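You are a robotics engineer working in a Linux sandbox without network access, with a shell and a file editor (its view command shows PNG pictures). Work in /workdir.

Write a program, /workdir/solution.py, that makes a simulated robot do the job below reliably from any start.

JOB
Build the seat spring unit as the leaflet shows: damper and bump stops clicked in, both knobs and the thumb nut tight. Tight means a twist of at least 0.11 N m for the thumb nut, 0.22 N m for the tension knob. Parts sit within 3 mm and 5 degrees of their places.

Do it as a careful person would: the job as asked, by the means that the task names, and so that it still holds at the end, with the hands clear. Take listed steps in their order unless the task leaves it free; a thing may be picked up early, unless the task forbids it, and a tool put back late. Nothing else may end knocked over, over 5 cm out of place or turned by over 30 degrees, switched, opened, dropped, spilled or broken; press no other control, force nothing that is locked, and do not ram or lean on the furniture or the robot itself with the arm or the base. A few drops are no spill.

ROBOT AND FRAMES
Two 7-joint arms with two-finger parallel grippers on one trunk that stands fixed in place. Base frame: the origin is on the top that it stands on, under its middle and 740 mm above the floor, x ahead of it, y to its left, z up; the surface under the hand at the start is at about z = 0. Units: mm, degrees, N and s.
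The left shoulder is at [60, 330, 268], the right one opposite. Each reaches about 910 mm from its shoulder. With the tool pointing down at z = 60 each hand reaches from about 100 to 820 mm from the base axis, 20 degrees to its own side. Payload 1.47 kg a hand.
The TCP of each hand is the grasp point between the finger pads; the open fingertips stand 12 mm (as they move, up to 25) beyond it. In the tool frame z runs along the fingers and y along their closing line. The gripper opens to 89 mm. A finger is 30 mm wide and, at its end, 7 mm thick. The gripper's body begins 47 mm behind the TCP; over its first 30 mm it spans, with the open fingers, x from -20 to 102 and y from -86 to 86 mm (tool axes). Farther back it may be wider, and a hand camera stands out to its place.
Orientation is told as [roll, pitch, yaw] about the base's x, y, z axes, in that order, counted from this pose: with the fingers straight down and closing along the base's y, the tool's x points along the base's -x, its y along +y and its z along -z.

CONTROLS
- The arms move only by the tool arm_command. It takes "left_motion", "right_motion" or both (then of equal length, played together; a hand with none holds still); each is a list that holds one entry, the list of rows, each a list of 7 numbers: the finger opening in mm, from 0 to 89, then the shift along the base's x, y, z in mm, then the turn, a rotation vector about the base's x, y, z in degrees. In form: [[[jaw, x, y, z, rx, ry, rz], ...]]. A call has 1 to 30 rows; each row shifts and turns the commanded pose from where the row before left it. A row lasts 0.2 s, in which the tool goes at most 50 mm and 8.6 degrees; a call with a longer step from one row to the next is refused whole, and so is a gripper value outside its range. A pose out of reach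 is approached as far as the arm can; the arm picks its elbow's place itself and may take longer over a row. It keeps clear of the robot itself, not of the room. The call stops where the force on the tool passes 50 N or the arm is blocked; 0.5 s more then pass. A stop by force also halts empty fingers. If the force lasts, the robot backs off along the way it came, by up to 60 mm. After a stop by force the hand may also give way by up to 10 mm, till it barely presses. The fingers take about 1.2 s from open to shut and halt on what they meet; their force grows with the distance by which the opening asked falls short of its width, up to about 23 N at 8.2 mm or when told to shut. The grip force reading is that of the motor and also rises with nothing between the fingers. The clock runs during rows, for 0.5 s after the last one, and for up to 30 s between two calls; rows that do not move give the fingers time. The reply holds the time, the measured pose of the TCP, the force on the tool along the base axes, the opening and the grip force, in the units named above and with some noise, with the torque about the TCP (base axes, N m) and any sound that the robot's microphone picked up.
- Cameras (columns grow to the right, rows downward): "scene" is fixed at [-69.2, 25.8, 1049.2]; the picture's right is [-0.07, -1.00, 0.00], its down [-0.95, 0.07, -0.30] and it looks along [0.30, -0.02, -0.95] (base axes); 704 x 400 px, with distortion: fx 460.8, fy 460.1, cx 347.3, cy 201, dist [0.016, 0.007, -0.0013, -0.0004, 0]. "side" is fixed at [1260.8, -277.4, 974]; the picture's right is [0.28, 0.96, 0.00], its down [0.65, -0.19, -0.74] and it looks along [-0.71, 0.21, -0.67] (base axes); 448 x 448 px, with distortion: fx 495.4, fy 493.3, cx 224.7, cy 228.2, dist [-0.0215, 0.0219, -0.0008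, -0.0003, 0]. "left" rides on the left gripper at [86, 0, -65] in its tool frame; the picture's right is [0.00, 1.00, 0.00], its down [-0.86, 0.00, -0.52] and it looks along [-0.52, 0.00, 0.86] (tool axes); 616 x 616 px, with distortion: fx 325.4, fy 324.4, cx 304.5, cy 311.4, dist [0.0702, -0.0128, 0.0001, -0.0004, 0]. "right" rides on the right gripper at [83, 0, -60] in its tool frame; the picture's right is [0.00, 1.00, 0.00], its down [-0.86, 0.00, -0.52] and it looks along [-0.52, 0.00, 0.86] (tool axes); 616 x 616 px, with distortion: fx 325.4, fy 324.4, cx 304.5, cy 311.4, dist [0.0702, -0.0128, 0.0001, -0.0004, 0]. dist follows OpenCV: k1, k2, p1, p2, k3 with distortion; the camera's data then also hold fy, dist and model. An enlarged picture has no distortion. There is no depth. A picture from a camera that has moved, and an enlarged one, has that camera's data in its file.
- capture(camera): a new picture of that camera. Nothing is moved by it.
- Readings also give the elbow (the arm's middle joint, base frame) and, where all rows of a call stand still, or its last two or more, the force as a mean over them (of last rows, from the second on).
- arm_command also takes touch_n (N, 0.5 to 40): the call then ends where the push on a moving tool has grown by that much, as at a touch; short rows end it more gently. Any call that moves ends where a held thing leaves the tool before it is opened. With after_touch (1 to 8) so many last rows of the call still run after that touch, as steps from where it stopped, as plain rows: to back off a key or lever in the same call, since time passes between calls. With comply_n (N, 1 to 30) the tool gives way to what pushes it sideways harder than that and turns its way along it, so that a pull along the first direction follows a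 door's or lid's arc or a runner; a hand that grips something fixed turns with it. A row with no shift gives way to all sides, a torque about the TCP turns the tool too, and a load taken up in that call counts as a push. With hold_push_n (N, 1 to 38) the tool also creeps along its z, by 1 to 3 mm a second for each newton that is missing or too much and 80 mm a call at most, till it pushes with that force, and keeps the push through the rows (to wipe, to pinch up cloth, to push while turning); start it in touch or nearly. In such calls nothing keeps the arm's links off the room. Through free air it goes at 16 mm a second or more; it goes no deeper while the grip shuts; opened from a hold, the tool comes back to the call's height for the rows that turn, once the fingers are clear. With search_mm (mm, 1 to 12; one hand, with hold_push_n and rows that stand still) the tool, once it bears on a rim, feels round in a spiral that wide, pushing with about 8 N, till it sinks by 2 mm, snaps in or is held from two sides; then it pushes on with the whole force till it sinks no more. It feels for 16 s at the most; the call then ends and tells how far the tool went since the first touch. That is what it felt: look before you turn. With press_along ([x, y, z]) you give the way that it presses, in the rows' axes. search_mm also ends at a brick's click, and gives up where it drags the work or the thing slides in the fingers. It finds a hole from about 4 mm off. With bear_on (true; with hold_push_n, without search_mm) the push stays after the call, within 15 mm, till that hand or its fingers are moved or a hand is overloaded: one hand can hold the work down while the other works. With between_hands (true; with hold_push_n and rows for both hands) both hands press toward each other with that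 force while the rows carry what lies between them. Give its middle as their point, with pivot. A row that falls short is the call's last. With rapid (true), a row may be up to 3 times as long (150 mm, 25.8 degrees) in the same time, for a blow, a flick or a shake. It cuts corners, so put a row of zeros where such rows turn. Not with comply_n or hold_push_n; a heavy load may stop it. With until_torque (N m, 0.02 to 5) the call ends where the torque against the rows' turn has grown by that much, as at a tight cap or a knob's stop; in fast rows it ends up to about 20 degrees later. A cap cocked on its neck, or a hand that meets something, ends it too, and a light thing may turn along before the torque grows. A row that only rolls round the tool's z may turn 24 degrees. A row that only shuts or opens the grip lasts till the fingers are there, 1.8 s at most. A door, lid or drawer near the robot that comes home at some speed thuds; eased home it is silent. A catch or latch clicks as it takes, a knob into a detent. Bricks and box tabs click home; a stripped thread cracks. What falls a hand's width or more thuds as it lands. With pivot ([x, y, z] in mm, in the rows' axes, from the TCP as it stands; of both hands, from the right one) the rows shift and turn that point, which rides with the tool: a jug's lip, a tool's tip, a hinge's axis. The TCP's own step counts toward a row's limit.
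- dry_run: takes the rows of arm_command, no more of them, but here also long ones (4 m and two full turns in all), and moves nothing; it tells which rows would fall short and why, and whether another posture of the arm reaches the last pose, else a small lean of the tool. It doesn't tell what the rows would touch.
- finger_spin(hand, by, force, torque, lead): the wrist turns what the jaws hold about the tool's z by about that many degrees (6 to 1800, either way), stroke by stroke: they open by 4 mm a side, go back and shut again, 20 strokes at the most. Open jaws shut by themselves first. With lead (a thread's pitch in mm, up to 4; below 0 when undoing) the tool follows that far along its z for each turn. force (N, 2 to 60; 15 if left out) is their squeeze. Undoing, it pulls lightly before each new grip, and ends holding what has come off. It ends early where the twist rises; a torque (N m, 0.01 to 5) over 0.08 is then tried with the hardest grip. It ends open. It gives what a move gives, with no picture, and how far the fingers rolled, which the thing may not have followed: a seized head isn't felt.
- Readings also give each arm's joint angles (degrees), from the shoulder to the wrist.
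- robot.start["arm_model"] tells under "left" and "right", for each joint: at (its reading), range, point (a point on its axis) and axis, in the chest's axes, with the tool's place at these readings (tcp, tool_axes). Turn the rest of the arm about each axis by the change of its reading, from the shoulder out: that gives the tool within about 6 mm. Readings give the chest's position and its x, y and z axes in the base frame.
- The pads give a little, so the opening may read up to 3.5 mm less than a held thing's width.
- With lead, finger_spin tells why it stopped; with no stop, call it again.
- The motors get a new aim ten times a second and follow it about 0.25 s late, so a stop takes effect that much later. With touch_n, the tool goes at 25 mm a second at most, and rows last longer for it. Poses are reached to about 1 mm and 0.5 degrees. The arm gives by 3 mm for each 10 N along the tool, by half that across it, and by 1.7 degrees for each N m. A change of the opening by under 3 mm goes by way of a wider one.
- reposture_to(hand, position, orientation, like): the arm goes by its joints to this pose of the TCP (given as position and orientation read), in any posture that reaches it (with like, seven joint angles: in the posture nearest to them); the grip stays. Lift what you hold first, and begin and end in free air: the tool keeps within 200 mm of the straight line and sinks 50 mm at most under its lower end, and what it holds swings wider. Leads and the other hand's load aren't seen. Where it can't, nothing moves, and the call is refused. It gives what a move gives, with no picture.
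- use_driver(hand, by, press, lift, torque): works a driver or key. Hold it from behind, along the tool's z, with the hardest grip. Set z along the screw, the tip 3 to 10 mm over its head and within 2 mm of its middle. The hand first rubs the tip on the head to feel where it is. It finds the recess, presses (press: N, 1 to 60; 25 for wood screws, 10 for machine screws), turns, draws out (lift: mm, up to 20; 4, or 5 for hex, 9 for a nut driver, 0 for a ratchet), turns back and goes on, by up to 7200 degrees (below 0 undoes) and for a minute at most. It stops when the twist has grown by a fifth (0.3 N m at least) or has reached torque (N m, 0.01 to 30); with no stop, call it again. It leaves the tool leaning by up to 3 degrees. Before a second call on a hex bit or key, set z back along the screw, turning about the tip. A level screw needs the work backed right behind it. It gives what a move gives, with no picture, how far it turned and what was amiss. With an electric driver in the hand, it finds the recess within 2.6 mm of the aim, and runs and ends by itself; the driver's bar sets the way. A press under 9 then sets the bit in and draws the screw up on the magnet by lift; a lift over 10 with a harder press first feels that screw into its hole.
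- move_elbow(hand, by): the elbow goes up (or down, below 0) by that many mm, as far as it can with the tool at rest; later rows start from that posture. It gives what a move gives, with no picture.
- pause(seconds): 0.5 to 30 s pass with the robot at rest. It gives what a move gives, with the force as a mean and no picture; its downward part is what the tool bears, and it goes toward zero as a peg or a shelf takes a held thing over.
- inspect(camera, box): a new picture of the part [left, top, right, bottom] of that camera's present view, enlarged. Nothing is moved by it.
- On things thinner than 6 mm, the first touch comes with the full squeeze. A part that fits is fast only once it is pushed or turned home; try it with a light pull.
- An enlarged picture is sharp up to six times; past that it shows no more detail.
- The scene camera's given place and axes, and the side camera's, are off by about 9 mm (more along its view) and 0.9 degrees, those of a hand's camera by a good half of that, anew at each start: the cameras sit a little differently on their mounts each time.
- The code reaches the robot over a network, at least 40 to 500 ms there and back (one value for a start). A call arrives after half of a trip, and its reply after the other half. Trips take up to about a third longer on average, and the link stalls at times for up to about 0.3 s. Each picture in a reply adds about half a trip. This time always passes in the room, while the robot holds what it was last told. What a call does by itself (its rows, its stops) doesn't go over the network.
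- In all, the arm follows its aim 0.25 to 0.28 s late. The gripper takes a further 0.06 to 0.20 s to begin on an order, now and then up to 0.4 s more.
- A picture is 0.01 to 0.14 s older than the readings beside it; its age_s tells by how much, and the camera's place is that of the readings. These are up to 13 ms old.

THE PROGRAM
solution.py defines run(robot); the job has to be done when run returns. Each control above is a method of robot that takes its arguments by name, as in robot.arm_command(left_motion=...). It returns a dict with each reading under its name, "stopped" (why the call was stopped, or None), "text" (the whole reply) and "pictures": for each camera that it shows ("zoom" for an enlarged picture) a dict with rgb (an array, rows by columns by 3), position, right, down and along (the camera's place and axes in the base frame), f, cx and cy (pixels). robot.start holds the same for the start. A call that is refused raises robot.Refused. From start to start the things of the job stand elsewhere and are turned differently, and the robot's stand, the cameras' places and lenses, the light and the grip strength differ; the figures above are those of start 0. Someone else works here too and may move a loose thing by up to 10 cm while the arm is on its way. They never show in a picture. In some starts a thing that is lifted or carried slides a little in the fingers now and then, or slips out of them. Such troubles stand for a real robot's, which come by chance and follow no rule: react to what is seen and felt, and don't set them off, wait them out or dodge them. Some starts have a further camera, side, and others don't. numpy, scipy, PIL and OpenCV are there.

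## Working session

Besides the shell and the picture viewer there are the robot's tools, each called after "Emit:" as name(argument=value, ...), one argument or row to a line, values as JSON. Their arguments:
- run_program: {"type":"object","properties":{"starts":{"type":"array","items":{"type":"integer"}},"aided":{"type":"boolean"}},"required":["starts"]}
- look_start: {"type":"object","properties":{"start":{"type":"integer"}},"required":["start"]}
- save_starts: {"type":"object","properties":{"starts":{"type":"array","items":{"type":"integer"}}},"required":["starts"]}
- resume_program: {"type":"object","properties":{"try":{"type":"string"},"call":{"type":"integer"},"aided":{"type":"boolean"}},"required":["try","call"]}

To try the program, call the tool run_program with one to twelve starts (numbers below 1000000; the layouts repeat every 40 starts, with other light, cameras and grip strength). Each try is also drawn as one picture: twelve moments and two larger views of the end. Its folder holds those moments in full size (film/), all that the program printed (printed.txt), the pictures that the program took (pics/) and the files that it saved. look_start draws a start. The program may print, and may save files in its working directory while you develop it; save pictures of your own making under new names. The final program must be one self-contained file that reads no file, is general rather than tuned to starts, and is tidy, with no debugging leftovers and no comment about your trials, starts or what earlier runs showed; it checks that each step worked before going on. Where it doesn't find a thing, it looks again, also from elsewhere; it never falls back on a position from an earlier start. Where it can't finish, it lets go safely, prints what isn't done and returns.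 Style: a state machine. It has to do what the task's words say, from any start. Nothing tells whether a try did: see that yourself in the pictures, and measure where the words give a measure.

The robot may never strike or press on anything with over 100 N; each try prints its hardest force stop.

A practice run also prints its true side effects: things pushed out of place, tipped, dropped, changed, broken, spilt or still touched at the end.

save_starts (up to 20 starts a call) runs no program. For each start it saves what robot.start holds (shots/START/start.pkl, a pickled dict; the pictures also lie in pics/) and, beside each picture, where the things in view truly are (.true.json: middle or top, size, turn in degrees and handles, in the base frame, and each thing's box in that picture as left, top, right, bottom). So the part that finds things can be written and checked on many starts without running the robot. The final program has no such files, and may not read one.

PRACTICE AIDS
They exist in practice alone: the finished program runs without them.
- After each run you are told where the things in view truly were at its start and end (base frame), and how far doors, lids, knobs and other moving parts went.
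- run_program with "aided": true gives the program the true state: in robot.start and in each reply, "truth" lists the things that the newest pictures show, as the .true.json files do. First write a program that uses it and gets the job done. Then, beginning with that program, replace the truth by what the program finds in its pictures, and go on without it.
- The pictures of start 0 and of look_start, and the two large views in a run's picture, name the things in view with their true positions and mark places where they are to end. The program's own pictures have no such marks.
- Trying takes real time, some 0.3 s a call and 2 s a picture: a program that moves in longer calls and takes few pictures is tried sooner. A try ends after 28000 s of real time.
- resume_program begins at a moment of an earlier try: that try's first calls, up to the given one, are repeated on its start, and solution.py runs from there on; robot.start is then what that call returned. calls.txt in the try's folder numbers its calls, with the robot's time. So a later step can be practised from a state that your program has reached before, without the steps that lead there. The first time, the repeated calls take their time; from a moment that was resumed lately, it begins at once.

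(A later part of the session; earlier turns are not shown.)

```bash
cd /workdir; cat src/f_find.py
```

```text
# ---------------------------------------------------------------- finding things

CELL = 3
GRID = np.stack(np.meshgrid(np.arange(-120, 1104, CELL), np.arange(-950, 958, CELL)), -1).astype(float)
COARSE_GRID = cv2.resize(GRID, None, fx=0.25, fy=0.25, interpolation=cv2.INTER_AREA)


def level(x):
    """The pose of a thing that stands at x[0], x[1] on the table and is turned by x[2]."""
    return pose([x[0], x[1], 0], x[2] * Z)


def best_fit(fits):
    """Of pairs of a find and its score, the one that scores most; (None, 0) where there are none."""
    return max(fits, key=lambda pair: pair[1], default=(None, 0.0))


def on_grid(measure, height):
    """A smooth measure of the grid's points at this height."""
    coarse = measure(np.dstack([COARSE_GRID, np.full(COARSE_GRID.shape[:2], height)]))
    return cv2.resize(np.float32(coarse), GRID.shape[1::-1])


def from_above(view, layer, free, height):
    """A layer of the picture as it lies on the grid at this height, and where the view shows the grid."""
    pixels = on_grid(view.project, height)
    return [cv2.remap(image.astype(np.float32), pixels, None, cv2.INTER_LINEAR) for image in (layer, free)]


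def stencil(weigh, reach, yaw):
    """Weights on the grid's cells round a thing with this yaw; weigh(points) tells them in its own frame."""
    steps = np.arange(-(reach // CELL), reach // CELL + 1) * CELL
    points = np.stack(np.meshgrid(steps, steps, [0.0]), -1).reshape(-1, 3)
    return weigh(apply(pose(turn=-yaw * Z), points)).reshape(len(steps), -1).astype(np.float32)


def peaks(scores, yaws, count, apart):
    """The best few (score, x, y, yaw) from one score map for each yaw."""
    best, found = np.max(scores, 0), []
    for _ in range(count):
        cell = np.unravel_index(best.argmax(), best.shape)
        found.append((best[cell], *GRID[cell], yaws[np.argmax([score[cell] for score in scores])]))
        best[np.linalg.norm(GRID - GRID[cell], axis=2) < apart] = -np.inf
    return found


def base_pattern(points):
    """How bright the base looks from above: a dark plate with a bright ring between two labels."""
    x, y = abs(points[:, :2].T)
    bright = ((x < 35) & (abs(y - 38) < 6.5)) | (abs(np.hypot(x, y) - 16) < 3)
    pattern = np.where(bright, 2.0, np.where((x < 140) & (y < 50), -1, 1)) * ((x < 158) & (y < 68))
    return (pattern - pattern.sum() / (pattern != 0).sum() * (pattern != 0)) / abs(pattern).sum()


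def fit_base(view, guess, reach):
    """The base's pose in one view, with its height left free to take up the camera's error, and its support."""
    middle = apply(guess, PLATE_TOP * Z)
    outline = Outline(view, BASE, guess)
    if outline.share_seen < 0.5:
        return guess, 0.0
    guess = shifted(guess, view.on_level([view.project(middle) + outline.best_shift(reach)], PLATE_TOP)[0] - middle)
    x, support = align([view], BASE, lambda x, _: shifted(guess, x[:3]) @ pose(turn=x[3:]), [15, 15, 15, 0.6, 0.6, 3],
                       [10, 8, 6, 4, 3, 2, 1.5])
    return shifted(guess, x[:3]) @ pose(turn=x[3:]), support


def find_base(views):
    """The base's likeliest pose, or None."""
    yaws, found = np.arange(0, 180, 6), []
    stencils = [stencil(base_pattern, 172, yaw) for yaw in yaws]
    for view in views:
        brightness = np.log(view.rgb.mean(2) + 20)
        brightness = np.clip(brightness - np.median(brightness[view.free()]), -0.6, 0.4)
        plan, seen = from_above(view, brightness, view.free(), PLATE_TOP)
        for _, *x in peaks([cv2.filter2D(plan * seen, -1, weights) for weights in stencils], yaws, 2, 60):
            found.append((level(x), fit_base(view, level(x), 6)[1]))
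    place, support = best_fit(found)
    return place if support > 0.5 else None


def table_colour(views, base):
    """The colour of the table round the base, with green as 1."""
    corners = apply(base, np.c_[plate(330, 150, 50), np.zeros(8)])
    ring, colours = np.vstack([np.linspace(a, b, 15) for a, b in zip(corners, np.roll(corners, 1, 0))]), []
    for view in views:
        pixels = view.project(ring)
        colours += list(np.exp(view.sample(pixels, 2))[view.shows(pixels) & ~view.behind_hand(ring)] - 40)
    return np.median([colour / colour[1] for colour in colours], 0)


def calibrate(arm, views, base):
    """Corrects the arm's camera mount and colour from its views of the base; gives the base's pose."""
    fits = [(view, *fit_base(view, base, 25)) for view in views if view.arm is arm]
    fits = [(view, place) for view, place, support in fits if support > 0.45]
    if not fits:
        return base
    views, places = zip(*fits)
    slopes = np.vstack([np.c_[np.eye(3, 2), -view.pose[:3, :3]] for view in views] + [0.15 * np.eye(3, 5, 2)])
    misses = np.concatenate([place[:3, 3] - base[:3, 3] for place in places] + [np.zeros(3)])
    coarse = np.linalg.lstsq(slopes, misses, rcond=None)[0]
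    turn = np.median([wrap(bearing(place[:, 0]) - bearing(base[:, 0])) for place in places])
    mount = arm.mount = arm.mount @ pose(coarse[2:])

    def model(x, view):
        return view.pose @ inverse(view.tool @ mount @ pose(x[3:6], x[6:9])) @ base @ level(x)

    x, _ = align(views, BASE, model, [5, 5, 1, 5, 5, 5, 0.6, 0.6, 0.6], [5, 4, 3, 2, 1.5, 1, 0.7],
                 start=np.r_[coarse[:2] @ base[:2, :2], turn, np.zeros(6)])
    note("calibrated", arm.name, len(views), _, (base @ level(x))[:3, 3], bearing((base @ level(x))[:, 0]))
    arm.mount = mount @ pose(x[3:6], x[6:9])
    arm.white = table_colour(views, base @ level(x))
    return base @ level(x)


def refit_base(view, base, unit_parts, things):
    """The base's pose in this view: near where it was or, if it does not fit there, wherever it has been pushed."""
    fixed = [thing for thing in things if thing not in unit_parts]

    def fit(guess, spread, reaches):
        riders = [Thing(t.name, t.shape, guess @ inverse(base) @ t.pose) for t in unit_parts if t.shape is not BASE]
        return refine([view], BASE, guess, fixed + riders, spread, reaches)

    place, support = fit(base, [2, 2, 0, 0, 0, 0.3], [3, 2, 1.2, 0.8])
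    if support < 0.8:
        farther = fit(base, [5, 5, 0, 0, 0, 2], [9, 7, 5, 3, 2, 1.2, 0.8])
        place, support = farther if farther[1] > support + 0.1 else (place, support)
    note("base support", support)
    if support > 0.5:
        return place
    guesses = [slid(view, BASE, base @ pose(turn=yaw * Z), fixed, reach)
               for yaw in range(-30, 31, 3) for reach in (25, 110)]
    guesses = sorted(guesses, key=lambda pair: -pair[1])[:5]
    place, support = best_fit(fit(guess, [6, 6, 0, 0, 0, 3], [8, 5, 3, 2, 1.2, 0.8]) for guess, _ in guesses)
    return place if support > 0.6 else base


def leaflet_pose(base, x):
    """The leaflet's pose, told from the base: on which side, how far off, how far along and how much turned."""
    return base @ pose(turn=x[0] * Z) @ level(x[1:]) @ pose(turn=90 * X)


def find_leaflet(views, base):
    """The pose of the leaflet, which stands beside the base and faces it, or None."""
    corners = BOARD.solids[0].outline
    rim = np.vstack([line_points(a, b, 20) for a, b in zip(corners, np.roll(corners, -1, 0))])
    outward = rim[:, :1:-1] * [1, -1]
    bands = [apply(BOARD_IN_LEAFLET, np.c_[rim[:, :2] + out * outward, 0 * rim[:, 0]]) for out in (-7, 12, -50)]
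    pick = functools.partial(cv2.remap, map2=None, interpolation=cv2.INTER_NEAREST)

    def likeliest(*ranges):
        """Bright paper inside the rim and print farther in speak for a pose."""
        tries = np.array(list(itertools.product(*ranges)))
        places = np.array([leaflet_pose(base, x) for x in tries])
        points, total, count = [placed(places, band) for band in bands], 0, 0
        for view in views:
            grey, free = np.log(view.rgb.mean(2).astype(np.float32) + 20), np.float32(view.free())
            paper = cv2.blur(cv2.dilate(grey, np.ones((3, 3))), (3, 3))
            printed = cv2.blur(np.minimum(cv2.dilate(grey, np.ones((7, 7))) - grey, 0.4), (21, 21))
            inner, outer, deep = (np.float32(view.project(band)) for band in points)
            seen = pick(free, inner) * pick(free, outer)
            step = np.clip(pick(paper, inner) - pick(paper, outer), -0.25, 0.25)
            total, count = total + (seen * (step + pick(printed, deep))).sum(1), count + seen.sum(1)
        return tries[(total / (count + 40)).argmax()]

    side, *x = likeliest((90, -90), range(60, 260, 14), range(-200, 201, 25), range(-28, 29, 7))
    side, *x = likeliest([side], *(middle + step * np.arange(-4, 5) for middle, step in zip(x, (6, 10, 3))))
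    x, support = align(views, BOARD, lambda x, _: leaflet_pose(base, [side, *x]) @ BOARD_IN_LEAFLET, [10, 10, 4],
                       [14, 10, 7, 5, 3], start=np.array(x))
    return leaflet_pose(base, [side, *x]) if support > 0.3 else None


def colour_map(views, colour, height, things):
    """For each cell of the grid, how much the views show this colour there; steep, close views count most."""
    total = count = np.zeros(GRID.shape[:2], np.float32)
    for view in views:
        free, weight = view.free(things), on_grid(view.worth, 0) ** 5
        layer, seen = from_above(view, view.coloured(colour) & free, free, height)
        total, count = total + weight * layer, count + weight * seen
    return total / np.maximum(count, 0.3 ** 5)


def spots(views, shape, colour, things, yaws=(0,), count=6):
    """Where patches of this colour lie that are about as large as the shape, as (score, x, y, yaw)."""
    height = shape.high[2] if colour == "white" else min(0.6 * shape.high[2], 40)

    def weigh(points):
        gap = np.min([shape.distance(points + z * Z, 15) for z in np.linspace(1, shape.high[2] - 1, 5)], 0)
        inside, ring = gap < 0.5, (gap > 5) & (gap < 14) & (np.linalg.norm(points, axis=1) > shape.high[1])
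        return inside / inside.sum() - 0.7 * ring / ring.sum()

    layer = colour_map(views, colour, height, things)
    scores = [cv2.filter2D(layer, -1, stencil(weigh, np.hypot(*shape.high[:2]) + 15, yaw)) for yaw in yaws]
    return [spot for spot in peaks(scores, yaws, count, shape.high[1] + 10) if spot[0] > 0.1]


def overlap(views, shape, place, colour, things):
    """How well the shape covers the patch of this colour that it lies on, from 0 to 1."""
    both = bare = beside = 0.0
    points, middle = apply(place, shape.spheres[::3, :3]), apply(place, shape.middle)
    higher = [Thing(thing.name, piece, thing.pose) for thing in things for piece in thing.shape.pieces
              if apply(thing.pose, piece.corners)[:, 2].max() > middle[2] + 2]
    for view in views:
        scale = view.scale(middle)
        inside, patch = view.silhouette(shape, place), view.coloured(colour)
        around = (cv2.dilate(inside, np.ones((int(20 * scale) + 1,) * 2)) > inside) & view.free(things)
        front = [thing for thing in higher if thing.hides(points, view.eye).any()]
        inside = (inside > 0) & view.free(front)
        both += (inside & patch).sum() / scale ** 2
        bare += (inside & ~patch).sum() / scale ** 2
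        beside += (around & patch).sum() / scale ** 2
    share = 0.4 if colour == "white" else 0.6 if shape is DAMPER.shape else 1  # of the thing that shows its colour
    return both / (max(both, share * (both + bare), 200) + beside)


def resting(kind, place, tilt, heading, floor=0.0):
    """The pose of a part that lies on the floor with its core over the place and its top toward the heading."""
    turn = pose(turn=heading * Z) @ pose(turn=tilt * Y) @ pose(turn=30 * (kind is KNOB) * Z)  # a knob lies on two lobes
    lowest = min(apply(turn, hull)[:, 2].min() for hull in kind.shape.hulls)
    return shifted(turn, np.r_[place[:2] - apply(turn, kind.core)[:2], floor - lowest])


def refine(views, shape, place, things, spread, reaches):
    """Fits the pose: shifts along the base's axes and turns about them, round the shape's middle."""
    middle = apply(place, shape.middle)

    def model(x, _=None):
        return pose(middle + x[:3], x[3:]) @ shifted(place, -middle)

    x, support = align(views, shape, model, np.maximum(spread, 1e-3), reaches, things)
    return model(x), support


def slid(view, shape, place, things, reach):
    """Slides the shape over the table to where its outline fits the view best; gives the pose and the contrast."""
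    middle, outline = apply(place, shape.middle), Outline(view, shape, place, things)
    if len(outline.points) < 12:
        return place, 0.0
    shift = outline.best_shift(reach)
    contrast = outline.contrast((outline.pixels + shift)[:, None], 0.6 * outline.scale).mean()
    return shifted(place, view.on_level([view.project(middle) + shift], middle[2])[0] - middle), contrast


def showing(views, point, things, count=3):
    """The best few views that show the point."""
    ranked = sorted(views, key=lambda view: -view.worth(point))
    return list(itertools.islice((view for view in ranked if view.sees(point[None], things)[0]), count))


def judged(views, kind, place, things, spread, reaches=(4, 3, 2, 1.2, 0.8)):
    """A part's fitted pose, and how well its edges and its colour bear that out, from 0 to 1."""
    place, support = refine(views, kind.shape, place, things, spread, reaches)
    return place, np.sqrt(support * overlap(views, kind.shape, place, kind.colour, things))


def shelves(things):
    """Those of the things on which a part may lie, each with the height of its flat top."""
    flat = [thing for thing in things if thing.shape in (BASE, RACK, REST, BRACKET.shape)]
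    flat += [Thing("post", POST_END, thing.pose @ pose(x * X))
             for thing in flat if thing.shape is BASE for x in (0, *POSTS)]
    return [(thing, apply(thing.pose, thing.shape.solids[0].high[2] * Z)[2]) for thing in flat]


def floors_at(place, things):
    """The heights on which a part near this place may lie."""
    under = [top for thing, top in shelves(things)
             if clearance([thing], np.array([[[*place[:2], top - 2]]]), np.zeros(1))[0] < 3.9]
    return [floor for floor in (0, *under) if abs(floor + 10 - place[2]) < 50]


def may_rest(kind, place, things, give):
    """Whether a part at this pose bears on something and is sunk into nothing, to within so much."""
    solid = [thing for thing in things if thing.kind or thing.shape in ((BASE,) if kind is DAMPER else (BASE, RACK))]
    points = placed(place[None], kind.shape.spheres)
    sunk, gap = (min(clearance(some, points, np.zeros(1), 12)[0], points[..., 2].min()) for some in (solid, things))
    return sunk > -give and gap < give + 2


def examine(views, kind, place, things, anyhow):
    """How a round part lies near this place, upright or anyhow: its pose and how well that fits."""
    floors = floors_at(place, things) or [0]
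    views = showing(views, np.r_[place[:2], min(0.8 * kind.shape.high[2], 40) + max(floors)], things)
    tries = []
    for floor, tilt in itertools.product(floors if views else (), (0, *kind.tilts) if anyhow else (0,)):
        for heading in range(0, 360, 20) if tilt % 180 else (0, 20, 40) if kind is KNOB else (0,):
            guess, contrast = slid(views[0], kind.shape, resting(kind, place, tilt, heading, floor), things, 14)
            if may_rest(kind, guess, things, 8):
                cover = overlap(views, kind.shape, guess, kind.colour, things)
                tries.append((contrast + cover + (tilt % 180 == 0) / 4, tilt, guess))
    found = []
    for _, tilt, guess in sorted(tries, key=lambda entry: -entry[0])[:10]:
        guess, score = judged(views, kind, guess, things, [4, 4, 0, 0, 0, 10 * (tilt % 180 > 0 or kind is KNOB)])
        found.append((guess, score - 0.03 * (tilt > 0)))
        if anyhow and len(views) > 1:
            guess, score = judged(views, kind, guess, things, [4, 4, 6, 10, 10, 10], (7, 5, 4, 3, 2, 1.2, 0.8))
            found.append((guess, score - 0.08))
    return best_fit(pair for pair in found if may_rest(kind, pair[0], things, 3))


def examine_seated(views, part, things):
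    """How high a part sits on its post or in its hole: its pose and how well that fits."""
    kind, found = part.kind, []
    spread = [0.5, 0.5, 4, 0, 0, 10 if kind is KNOB else 0.5 * (kind is BRACKET)]
    for height in (part.pose[2, 3], *np.arange(kind.height, kind.entry + 1, 7)):
        guess = shifted(part.pose, (height - part.pose[2, 3]) * Z)
        found.append(judged(views, kind, guess, things, spread, (5, 3, 2, 1.2, 0.8)))
        if found[0][1] > 0.75:
            break
    return max(found, key=lambda pair: pair[1] + 0.05 * (pair is found[0]))


def examine_bracket(views, place, things):
    """How the bracket lies near this pose, flat or tilted on its rest: its pose and how well that fits."""
    shape = BRACKET.shape
    views = showing(views, apply(place, shape.middle), things)
    if not views:
        return None, 0.0
    found = []
    for along, roll in itertools.product((0, -12, 12), (0, -20, 20)):
        guess = level([*apply(place, along * X)[:2], bearing(place[:, 0])]) @ pose(turn=roll * X)
        guess, _ = slid(views[0], shape, shifted(guess, (4 + abs(roll) / 3) * Z), things, 8)
        found.append(judged(views, BRACKET, guess, things, [6, 6, 5, 8, 8, 4], (8, 6, 4, 3, 2, 1.2)))
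    place, score = best_fit(found)
    if apply(place, shape.corners[::2])[:, 2].max() < 4:
        return judged(views, BRACKET, level([*place[:2, 3], bearing(place[:, 0])]), things, [3, 3, 0, 0, 0, 2])
    return place, score


def off_table(views, place, things):
    """Whether the views show the floor round this place rather than the table's grey."""
    ring = np.c_[np.r_[circle(40), circle(55)] + place[:2], np.zeros(64)]
    grey, floor, seen = 0, 0, 0
    for view in showing(views, np.r_[place[:2], 10], things):
        columns, rows = view.project(ring)[view.sees(ring, things)].astype(int).T
        _, saturation, value = (layer[rows, columns] for layer in view.hsv)
        grey += ((saturation < 0.07) & (abs(value - 0.9) < 0.35)).sum()
        floor += ((saturation > 0.08) & (saturation < 0.3) & (value > 0.4)).sum()
        seen += len(rows)
    return grey < 0.4 * seen or floor > 0.3 * seen


def find_furniture(views, name, shape, colour, things):
    """The rack or the bracket's rest, as a list of one thing or of none."""
    found = []
    for _, *x in spots(views, shape, colour, things, np.arange(0, 180, 5), 3):
        near = showing(views, level(x)[:3, 3] + 20 * Z, things)
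        place, support = refine(near, shape, level(x), things, [8, 8, 0, 0, 0, 5], [10, 7, 5, 3, 2])
        found.append((Thing(name, shape, place), np.sqrt(support * overlap(near, shape, place, colour, things))))
    thing, score = best_fit(found)
    return [thing] if score > 0.4 else []


def perches(views, kind, things):
    """Places on top of the things where the views show the colour of this kind of part."""
    found = []
    for thing, top in shelves(things):
        steps = [np.arange(low, high + 1, 6) for low, high in zip(thing.shape.low[:2], thing.shape.high[:2])]
        points = apply(thing.pose, np.stack(np.meshgrid(*steps, [0]), -1).reshape(-1, 3)) * [1, 1, 0] + (top + 10) * Z
        points = points[clearance(things, points[:, None], np.zeros(1)) > 6]
        total = count = np.zeros(len(points))
        for view in views if len(points) else ():
            weight = view.sees(points, things) * view.worth(points) ** 2
            columns, rows = np.clip(view.project(points), 0, view.size - 1).astype(int).T
            total, count = total + weight * view.coloured(kind.colour)[rows, columns], count + weight
        apart = np.linalg.norm(points - points[:, None], axis=2)
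        share = (apart < 13) @ (total / np.maximum(count, 0.1)) / 14
        for _ in range(3):
            if share.max(initial=0) > 0.4:
                found.append(points[share.argmax()])
                share = share * (apart[share.argmax()] > 30)
    return found


def find_parts(views, kind, count, things, blanks, least, fallen):
    """Up to so many loose parts of this kind that score no less than the least, none of them at the blank places.

    Parts that may have fallen are also looked for on top of other things.
    """
    alike = dict(white=(BASE, RACK), yellow=(REST,), orange=(REST,)).get(kind.colour, ())
    screens = [thing for thing in things if thing.shape in alike or thing.shape not in (BASE, RACK, REST)]
    yaws, most = (np.arange(0, 180, 5), 2) if kind is BRACKET else ((0,), 7)
    places, found = [np.array(x) for _, *x in spots(views, kind.shape, kind.colour, screens, yaws, most)], []
    for x in places + (perches(views, kind, things) if fallen and kind is not BRACKET else []):
        if x[0] < 15 or any(np.linalg.norm(blank[:2] - x[:2]) < 15 for blank in blanks):
            continue
        if kind is BRACKET:
            place, score = examine_bracket(views, level(x), things)
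        elif kind is DAMPER or floors_at(x, things) != [0] or not off_table(views, x, things):
            place, score = examine(views, kind, x, things, False)
            if (score > 0.12 or place is None) and score < 0.7 and sum(known > 0.7 for known, _ in found) < count:
                place, score = examine(views, kind, x, things, True)
        else:
            continue
        if score > least and all(np.linalg.norm(blank[:2] - apply(place, kind.core)[:2]) > 15 for blank in blanks):
            part = Thing(kind.name, kind.shape, place, kind)
            part.sure = score > 0.6 and part.tilt < 3 and abs(place[2, 3]) < 2 and not fallen
            note("candidate", kind.name, part.middle, round(score, 2))
            found.append((score, part))
    parts = []
    for _, part in sorted(found, key=lambda pair: -pair[0]):
        if all(np.linalg.norm(part.middle - other.middle) > 1.5 * kind.shape.high[1] for other in parts):
            parts.append(part)
    return parts[:count]


def find_hold(view, kind, hold):
    """How the part really sits in the fingers, given how it was taken; and how well that is borne out."""
    pivot = (finger_tip(view.arm.width) - 6) * Z

    def model(x, _=None):
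        return view.tool @ pose(pivot + x[:3], x[3:]) @ shifted(hold, -pivot)

    down = -view.tool[2, :3] * [1, 0, 1]
    x, support = align([view], kind.shape, model, [2, 0.7, 2, 1, 3, 1], [3, 2, 1.2, 0.8, 0.5])
    for slide, turn in itertools.product((0, 5, 11, 18), (0, 12, -12, 25, -25)) if support < 0.6 else ():
        other = align([view], kind.shape, model, [4, 0.7, 4, 1, 8, 1], [6, 4, 3, 2, 1.2, 0.8, 0.5],
                      start=np.r_[slide * down, turn * Y])
        x, support = best_fit([(x, support), other])
    sight = unit(pivot - view.arm.mount[:3, 3])  # the picture tells little about the place along this line
    x[:3] -= np.clip(x[0] / sight[0], -1, 1) * sight
    return inverse(view.tool) @ model(x), support
```

```bash
cd /workdir; cat src/a_head.py src/c_parts.py src/d_view.py
```

```text
"""Builds the seat spring unit with two arms, as a state machine.

Lengths are in mm, angles in degrees, forces in N; poses are 4x4 matrices in the base frame.
"""
import functools
import heapq
import itertools
from dataclasses import dataclass

import cv2
import numpy as np
from scipy.spatial.transform import Rotation

HANDS = ("left", "right")
X, Y, Z = np.eye(3)


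class Trouble(Exception):
    """A step did not work out; the state machine decides how to go on."""


class Slipped(Trouble):
    """The part has left the fingers."""


class Declined(Trouble):
    """The robot would not make a move."""


# ---------------------------------------------------------------- poses

def unit(v):
    return v / np.maximum(np.linalg.norm(v, axis=-1, keepdims=True), 1e-9)


def pose(place=(0, 0, 0), turn=(0, 0, 0)):
    """The pose with this place and this rotation vector."""
    m = np.eye(4)
    m[:3, :3] = cv2.Rodrigues(np.radians(np.array(turn, float)))[0]
    m[:3, 3] = place
    return m


def frame(place, axes):
    """The pose with this place and these three axes."""
    return pose(place, Rotation.from_matrix(np.transpose(axes)).as_rotvec(degrees=True))


def apply(m, points):
    return np.asarray(points) @ m[:3, :3].T + m[:3, 3]


def inverse(m):
    return np.linalg.inv(m)


def shifted(m, by):
    return pose(by) @ m


def turn_between(a, b):
    """The rotation vector, in base axes, that turns pose a into pose b."""
    return Rotation.from_matrix(b[:3, :3] @ a[:3, :3].T).as_rotvec(degrees=True)


def blend(a, b, share):
    """The pose so far along the straight way from a to b."""
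    return pose(a[:3, 3] + share * (b - a)[:3, 3], share * turn_between(a, b)) @ shifted(a, -a[:3, 3])


def flat_distance(a, b):
    """How far apart the points are, seen from above."""
    return np.linalg.norm((a - b)[..., :2], axis=-1)


def angle_between(u, v):
    return float(np.degrees(np.arccos(np.clip(unit(u) @ unit(v), -1, 1))))


def bearing(v):
    return float(np.degrees(np.arctan2(v[1], v[0])))


def wrap(angle, period=360):
    return (angle + period / 2) % period - period / 2


def either_way(*sizes):
    return (0, *(sense * size for size in sizes for sense in (1, -1)))


def tool_pose(place, yaw, pitch=0.0, roll=0.0):
    """The tool pose for an orientation as the robot tells it."""
    m = pose(place)
    m[:3, :3] = Rotation.from_euler("xyz", [roll, pitch, yaw], degrees=True).as_matrix() * [-1, 1, -1]
    return m


# ---------------------------------------------------------------- the things of the job

PLATE_TOP, POST_X, POST_TOP, STOP_X, ROD_TOP = 12, 100, 127, 48, 122
POST = [(0, PLATE_TOP), (5, PLATE_TOP), (5, POST_TOP - 1.5), (4, POST_TOP), (0, POST_TOP)]
BOSS = [(3.6, 5), (8.8, 5), (8.8, 24), (3.6, 24)]
STAR = circle(1, count=48) * (20.2 + 1.45 * np.cos(np.arange(48) * np.pi / 4))[:, None]

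BASE = Shape(Slab(plate(280, 100, 12), 0, PLATE_TOP, [circle(4.5, STOP_X), circle(4.5, -STOP_X)]),
             Turned(POST, POST_X), Turned(POST, -POST_X),
             Turned([(13.5, PLATE_TOP), (19, PLATE_TOP), (19, 26), (15.5, 26), (13.5, 24)]))
POST_END = Shape(Slab(plate(30, 30), POST_TOP - 4, POST_TOP - 2))  # where a part may perch on a post or on the rod
RACK = Shape(Slab(plate(164, 104, 4), 0, 18))
REST = Shape(Slab(plate(124, 14), 0, 12), *(Slab(plate(14, 56) + (x, 0), 0, 12) for x in (-69, 69)))
LEAFLET = Shape(Slab([(0, 0), (193, 0), (151, 265)], -210, 210))
BOARD, BOARD_IN_LEAFLET = Shape(Slab(plate(302, 420) + (154, 0), -3, 0)), pose(turn=60 * Z) @ pose(turn=-90 * X)
COLUMN = Shape(Turned([(0, 0), (64, 0), (64, 10), (48, 12), (50, 170), (75, 230), (75, 330), (0, 330)]))
CLAMP = Shape(Turned([(0, 0), (50, 0), (50, 65), (35, 90), (0, 90)]), Slab(plate(200, 56) - (20, 0), 85, 120))
POLE = Shape(Turned([(0, 0), (35, 0), (35, 1200), (0, 1200)], -20))


@dataclass(frozen=True)
class Kind:
    """A kind of part. Its frame lies in the middle of its lower end, with z up as it is mounted."""
    name: str
    colour: str
    shape: Shape
    tilts: tuple  # how far it is tilted in the ways that it can lie other than upright
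    band: tuple  # where the fingers take it: from and to which height, and how wide it is there
    seats: tuple  # how far along the base its places are
    height: float  # how high above the table it sits when mounted
    entry: float  # the height at which it meets its hole, post or rod

    @property
    def core(self):
        """The middle of that piece of it which has its colour."""
        return 27 * Z if self.colour == "blue" else self.shape.middle


def turned(*profile):
    return Shape(Turned(profile))


POSTS = (POST_X, -POST_X)
DAMPER = Kind("damper", "blue",
              turned((0, 0), (12, 0), (13, 1.3), (13, 52), (10, 55), (5, 55), (5, 74), (9, 74), (9, 77), (4, 77),
                     (4, 108), (3, 110), (0, 110)), (90,), (1, 52, 26), (0,), PLATE_TOP, 26)
STOP = Kind("bump stop", "black",
            turned((0, 0), (2.8, 0), (4, 1.6), (4, 8.5), (12, 8.5), (12, 28.5), (8, 45), (5, 47), (0, 47)),
            (90, 180), (8.5, 28.5, 24), (STOP_X, -STOP_X), 3.5, PLATE_TOP)
CUP = Kind("spring cup", "yellow", turned((5.7, 0), (25, 0), (25, 5), (15, 5), (15, 16), (12, 19), (5.7, 19)),
           (133, 180), (5, 16, 30), POSTS, PLATE_TOP, POST_TOP)
SPRING = Kind("spring", "red", turned((16, 0), (22, 0), (22, 72), (16, 72)),
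              (90,), (0, 72, 44), POSTS, 17, POST_TOP)
BRACKET = Kind("bracket", "green",
               Shape(Slab(plate(256, 48, 10), 0, 5, [circle(10.4, POST_X), circle(10.4, -POST_X), circle(4.6)]),
                     Turned(BOSS, STOP_X), Turned(BOSS, -STOP_X)), (), (0, 5, 48), (0,), 89, ROD_TOP)
BUSH = Kind("guide bush", "white",
            turned((5.8, 0), (8.7, 0), (9.9, 1.8), (9.9, 14), (15, 14), (15, 27), (14, 28), (5.8, 28)),
            (68, 90, 180), (14, 27, 30), POSTS, 80, POST_TOP)
KNOB = Kind("tension knob", "black",
            Shape(Turned([(5.8, 0), (10, 0), (10, 12), (5.8, 12)]), Slab(STAR, 12, 21.7),
                  Turned([(0, 21.7), (6, 23.2), (0, 23.2)], sides=False)),
            (52, 90, 180), (12, 22, 39), POSTS, 108, POST_TOP)
BUFFER = Kind("rubber buffer", "orange",
              turned((4.6, 1), (5.6, 0), (12, 0), (14, 2), (14, 10), (12, 12), (5.6, 12), (4.6, 11)),
              (90,), (1, 11.5, 28), (0,), 94, ROD_TOP)
NUT = Kind("thumb nut", "yellow", turned((4.4, 0), (9, 0), (9, 5), (14.1, 5), (14.1, 17), (4.4, 17)),
           (45, 90, 180), (5, 17, 28), (0,), 106, ROD_TOP)
LEAFLET_ORDER = (DAMPER, STOP, CUP, SPRING, BRACKET, BUSH, KNOB, BUFFER, NUT)
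FURNITURE = {"rack": (RACK, "white"), "rest": (REST, "wood")}
CLICKING = (DAMPER, STOP)
THREADS = {KNOB: (1.5, 0.22, 9.5), NUT: (1.25, 0.11, 7.5)}  # pitch, twist in N m that counts as tight, length


@dataclass(eq=False)
class Thing:
    name: str
    shape: Shape
    pose: np.ndarray
    kind: Kind = None
    seat: float = None  # how far along the base it sits, once it is on its post or in its hole
    fast: bool = False  # whether it has clicked in or is screwed tight
    home: bool = False  # whether it is all the way there, and fast if it has to be
    sure: bool = False  # whether it is known well enough how it lies

    @property
    def middle(self):
        return apply(self.pose, self.shape.middle)

    @property
    def tilt(self):
        return angle_between(self.pose[:3, 2], Z)

    @property
    def top(self):
        return apply(self.pose, self.shape.corners)[:, 2].max()

    def hides(self, points, eye):
        back = inverse(self.pose)
        return self.shape.hides(apply(back, points), apply(back, eye))


def clearance(things, centres, radii, limit=30):
    """For each set of spheres, how far it keeps from the things; it is not worked out beyond the limit."""
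    points, sizes = centres.reshape(-1, 3), np.broadcast_to(radii, centres.shape[:-1]).ravel()
    gap, reach = np.full(len(points), float(limit)), limit + radii.max()
    low, high = points.min(0, initial=np.inf) - reach, points.max(0, initial=-np.inf) + reach
    for thing in things:
        corners = apply(thing.pose, thing.shape.corners)
        least, most = corners.min(0), corners.max(0)
        if (least < high).all() and (most > low).all():
            outside = np.maximum(np.maximum(least - points, points - most), 0)
            near = np.flatnonzero((outside ** 2) @ np.ones(3) < (limit + sizes) ** 2)
            if len(near):
                distance = thing.shape.distance(apply(inverse(thing.pose), points[near]), limit + sizes[near].max())
                gap[near] = np.minimum(gap[near], distance - sizes[near])
    return gap.reshape(centres.shape[:-1]).min(-1)

# ---------------------------------------------------------------- pictures

HUES = dict(red=(-12, 12, 0.4), orange=(14, 31, 0.5), wood=(30, 41, 0.3), yellow=(36, 66, 0.5), green=(110, 160, 0.25),
            blue=(200, 240, 0.3))


class View:
    """A picture from an arm's camera, with the tool's pose at that moment."""

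    def __init__(self, picture, arm):
        self.rgb, self.arm, self.tool = np.ascontiguousarray(picture["rgb"]), arm, arm.pose
        self.hand = np.r_[finger_spheres(arm.width), hand_spheres(arm.width)]
        self.focal = np.array([picture["f"], picture.get("fy", picture["f"])])
        self.centre = np.array([picture["cx"], picture["cy"]]) - 0.5
        self.dist = np.array(picture.get("dist", np.zeros(5)), float)
        self.size = np.array(self.rgb.shape[1::-1])

    @property
    def pose(self):
        return self.tool @ self.arm.mount

    @property
    def eye(self):
        return self.pose[:3, 3]

    def behind_hand(self, points):
        """Which of the points the hand hides."""
        eye = self.arm.mount[:3, 3]
        sight, centres = apply(inverse(self.tool), points) - eye, self.hand[:, :3] - eye
        far = np.linalg.norm(sight, axis=1)[:, None]
        along = np.clip(sight @ centres.T / far, 0, far)
        squares = (centres ** 2).sum(1) - 2 * along * (sight @ centres.T) / far + along ** 2
        return (squares < self.hand[:, 3] ** 2).any(1)

    def pixels(self, local):
        """Where points, given in the camera's frame, lie in the picture."""
        x, y = np.moveaxis(np.clip(local[..., :2] / np.maximum(local[..., 2:], 1e-3), -1.6, 1.6), -1, 0)
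        k1, k2, p1, p2, k3 = self.dist
        r = x * x + y * y
        gain = 1 + r * (k1 + r * (k2 + r * k3))
        bent = [x * gain + 2 * p1 * x * y + p2 * (r + 2 * x * x), y * gain + p1 * (r + 2 * y * y) + 2 * p2 * x * y]
        return np.stack(bent, -1) * self.focal + self.centre

    def project(self, points):
        return self.pixels(apply(inverse(self.pose), points))

    def shows(self, pixels, margin=1):
        return ((pixels >= margin) & (pixels <= self.size - 1 - margin)).all(-1)

    def rays(self, pixels):
        matrix = np.array([[self.focal[0], 0, self.centre[0]], [0, self.focal[1], self.centre[1]], [0, 0, 1]])
        flat = cv2.undistortPoints(np.array(pixels, float).reshape(-1, 1, 2), matrix, self.dist)[:, 0]
        return unit(np.c_[flat, np.ones(len(flat))] @ self.pose[:3, :3].T)

    def on_level(self, pixels, height):
        """The points at this height that the pixels show."""
        rays = self.rays(pixels)
        return self.eye + rays * ((height - self.eye[2]) / np.minimum(rays[:, 2:], -0.05))

    def scale(self, point):
        """Pixels per mm at this point."""
        return self.focal[0] / max(apply(inverse(self.pose), point)[2], 20)

    def worth(self, points):
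        """Pixels per mm of the table at these points, in the way in which it is foreshortened."""
        sight = self.eye - points
        return self.focal[0] * sight[..., 2] / (sight ** 2).sum(-1)

    def sees(self, points, things):
        """Which of the points lie in the picture and are hidden neither by the hand nor by one of the things."""
        seen = self.shows(self.project(points), 12) & ~self.behind_hand(points)
        for thing in things:
            seen[seen] = ~thing.hides(points[seen], self.eye)
        return seen

    def silhouette(self, shape, place, mask=None):
        """Marks the pixels that the shape covers."""
        mask = np.zeros(self.rgb.shape[:2], np.uint8) if mask is None else mask
        for hull in shape.hulls:
            local = apply(inverse(self.pose) @ place, hull)
            if (local[:, 2] > 10).sum() > 2:
                corners = cv2.convexHull(np.round(8 * self.pixels(local[local[:, 2] > 10])).astype(np.int32))
                cv2.fillConvexPoly(mask, corners, 1, shift=3)
        return mask

    def free(self, things=()):
        """Marks the pixels that neither the hand nor one of the things covers."""
        mask = np.zeros(self.rgb.shape[:2], np.uint8)
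        for thing in things:
            self.silhouette(thing.shape, thing.pose, mask)
        return (cv2.dilate(mask, np.ones((5, 5))) == 0) & self.past_hand

    def past_hand(self):
        coarse = np.stack(np.meshgrid(*(np.arange(3.5, size, 8) for size in self.size)), -1)
        hidden = self.behind_hand(self.eye + 300 * self.rays(coarse)).reshape(coarse.shape[:2]).astype(np.uint8)
        return cv2.resize(cv2.dilate(hidden, np.ones((3, 3))), tuple(self.size), interpolation=cv2.INTER_NEAREST) == 0

    def hsv(self):
        """Hue, saturation and brightness, with the table's colour as grey of brightness 1."""
        smooth = cv2.GaussianBlur(self.rgb.astype(np.float32), (0, 0), max(0.6, self.focal[0] / 1000))
        hue, saturation, value = cv2.split(cv2.cvtColor(smooth / np.float32(self.arm.white), cv2.COLOR_RGB2HSV))
        table = value[(saturation < 0.05) & (value > 90) & (value < 225) & self.free(self.arm.things)]
        return np.float16([wrap(hue - 150) + 150, saturation, value / (np.median(table) if len(table) > 3000 else 145)])

    @functools.lru_cache(24)
    def coloured(self, colour):
        """Marks the pixels that have this colour."""
        hue, saturation, value = np.float32(self.hsv)
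        if colour == "white":
            return (saturation < 0.25) & (value > 1.2)
        if colour == "black":
            plate_shows = ~self.free([thing for thing in self.arm.things if thing.shape is BASE]) & self.past_hand
            plate_value = np.median(value[plate_shows]) if plate_shows.any() else 0
            return (saturation < 0.25) & (value < np.where(plate_shows, 0.7 * plate_value, 0.62))
        low, high, least = HUES[colour]
        glare = (colour == "yellow") & (self.rgb[..., :2].min(2) > 235) & (saturation > 0.14) & (hue > low) & (hue < 80)
        return glare | (hue > low) & (hue < high) & (saturation > least - 0.2 * (value > 1.45)) & (value > 0.15)

    @functools.lru_cache(8)
    def blurred(self, blur):
        return np.log(cv2.GaussianBlur(self.rgb.astype(np.float32), (0, 0), blur) + 40)

    def sample(self, pixels, blur):
        """The picture's colours at these pixels, on a scale that makes dark and bright edges alike."""
        picture = self.blurred(2 ** (round(2 * np.log2(max(blur, 0.7))) / 2))
        grid = np.asarray(pixels, np.float32).reshape(len(pixels), -1, 2)
        colours = cv2.remap(picture, grid, None, cv2.INTER_LINEAR, borderMode=cv2.BORDER_REPLICATE)
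        return colours.reshape(*pixels.shape[:-1], 3)


class Outline:
    """The edges that a shape shows in one view, and the picture's edges that answer to them."""

    def __init__(self, view, shape, place, screens=(), step=None):
        self.view = view
        self.scale = view.scale(apply(place, shape.middle))
        edges = shape.edges(apply(inverse(place), view.eye), step or max(shape.radius / 45, 1.5 / self.scale))
        points = apply(place, edges[:, :3])
        pixels = view.project(points)
        along = view.project(points + 0.2 * edges[:, 3:] @ place[:3, :3].T) - pixels
        keep = view.shows(pixels, 3) & ~view.behind_hand(points)
        for screen in screens:
            keep[keep] = ~screen.hides(points[keep], view.eye)
        self.share_seen = keep.mean() if len(keep) else 0.0
        self.points, self.pixels, self.normals = edges[keep, :3], pixels[keep], unit(along[keep, ::-1] * [1, -1])

    def contrast(self, pixels, blur):
        """How strongly the colour changes across the model's edges, if they lay at these pixels (0 to 1)."""
        across = self.normals[:, None] * max(blur, 0.8)
        change = self.view.sample(pixels + across, blur) - self.view.sample(pixels - across, blur)
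        change = np.linalg.norm(change, axis=-1)
        return change / (change + 0.2)

    def best_shift(self, reach):
        """The shift in the picture, of up to so many mm, that lays the outline on the most edges."""
        shift, span = np.zeros(2), reach * self.scale
        while True:
            pitch = max(span / 10, 0.5)
            steps = np.arange(-span, span + 1e-6, pitch)
            tries = shift + np.stack(np.meshgrid(steps, steps), -1).reshape(-1, 2)
            shift = tries[self.contrast(self.pixels[:, None] + tries, 0.6 * pitch).mean(0).argmax()]
            span = 2 * pitch
            if pitch < max(0.3 * self.scale, 0.6):
                return shift

    def match(self, reach):
        """Finds for each point the likeliest edge within so many mm; gives its offset and its strength."""
        span = max(reach * self.scale, 2.5)
        steps = np.linspace(-span, span, 25)
        blur = max(span / 10, 0.1 * self.scale)
        strength = self.contrast(self.pixels[:, None] + steps[:, None] * self.normals[:, None], blur)
        before, here, after = strength[:, :-2], strength[:, 1:-1], strength[:, 2:]
        worth = here * (here >= before) * (here > after) * np.exp(-1.5 * (steps[1:-1] / span) ** 2)
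        best = np.arange(len(worth)), worth.argmax(1)
        bend = np.minimum(before[best] - 2 * here[best] + after[best], -1e-6)
        nudge = np.clip(0.5 * (before[best] - after[best]) / bend, -0.5, 0.5)
        return steps[1:-1][best[1]] + nudge * (steps[1] - steps[0]), here[best] * (worth[best] > 0)


def align(views, shape, model, spread, reaches, screens=(), start=0.0):
    """Fits parameters so that the shape's edges lie on those in the views.

    model(x, view) gives the shape's pose. `spread` tells how far each parameter may be from its start. Gives the
    parameters and how well the edges are borne out, from 0 to 1.
    """
    spread = np.array(spread, float)
    start = start + 0 * spread
    x, support = start.copy(), 0.0
    for reach in reaches:
        found = []
        for view in views:
            outline = Outline(view, shape, model(x, view), screens)
            if len(outline.points) >= 8:
                found.append((outline, *outline.match(reach)))
        if not found:
            return x, 0.0

        def misses(x):
            parts = []
            for outline, offset, _ in found:
                pixels = outline.view.project(apply(model(x, outline.view), outline.points))
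                parts.append((((pixels - outline.pixels) * outline.normals).sum(1) - offset) / outline.scale)
            return np.concatenate(parts)

        strength = np.concatenate([s for _, _, s in found])
        grain = np.concatenate([np.full(len(s), 0.08 + 0.3 / o.scale) for o, _, s in found])
        miss = misses(x)
        slopes = np.stack([(misses(x + 1e-3 * d) - miss) / 1e-3 for d in np.diag(spread)], 1)
        change = np.zeros(len(x))
        for width in np.geomspace(1, 0.25, 6) * reach:
            left = miss + slopes @ change
            weight = strength ** 2 / (1 + (left / np.maximum(width, grain)) ** 2) ** 2 / grain ** 2
            change = -np.linalg.solve((slopes.T * weight) @ slopes + np.eye(len(x)),
                                      (slopes.T * weight) @ miss + (x - start) / spread)
        x = x + change * spread
        support = float(np.mean((abs(miss + slopes @ change) < 2.5 * grain) * np.minimum(strength / 0.25, 1)))
    return x, support
```

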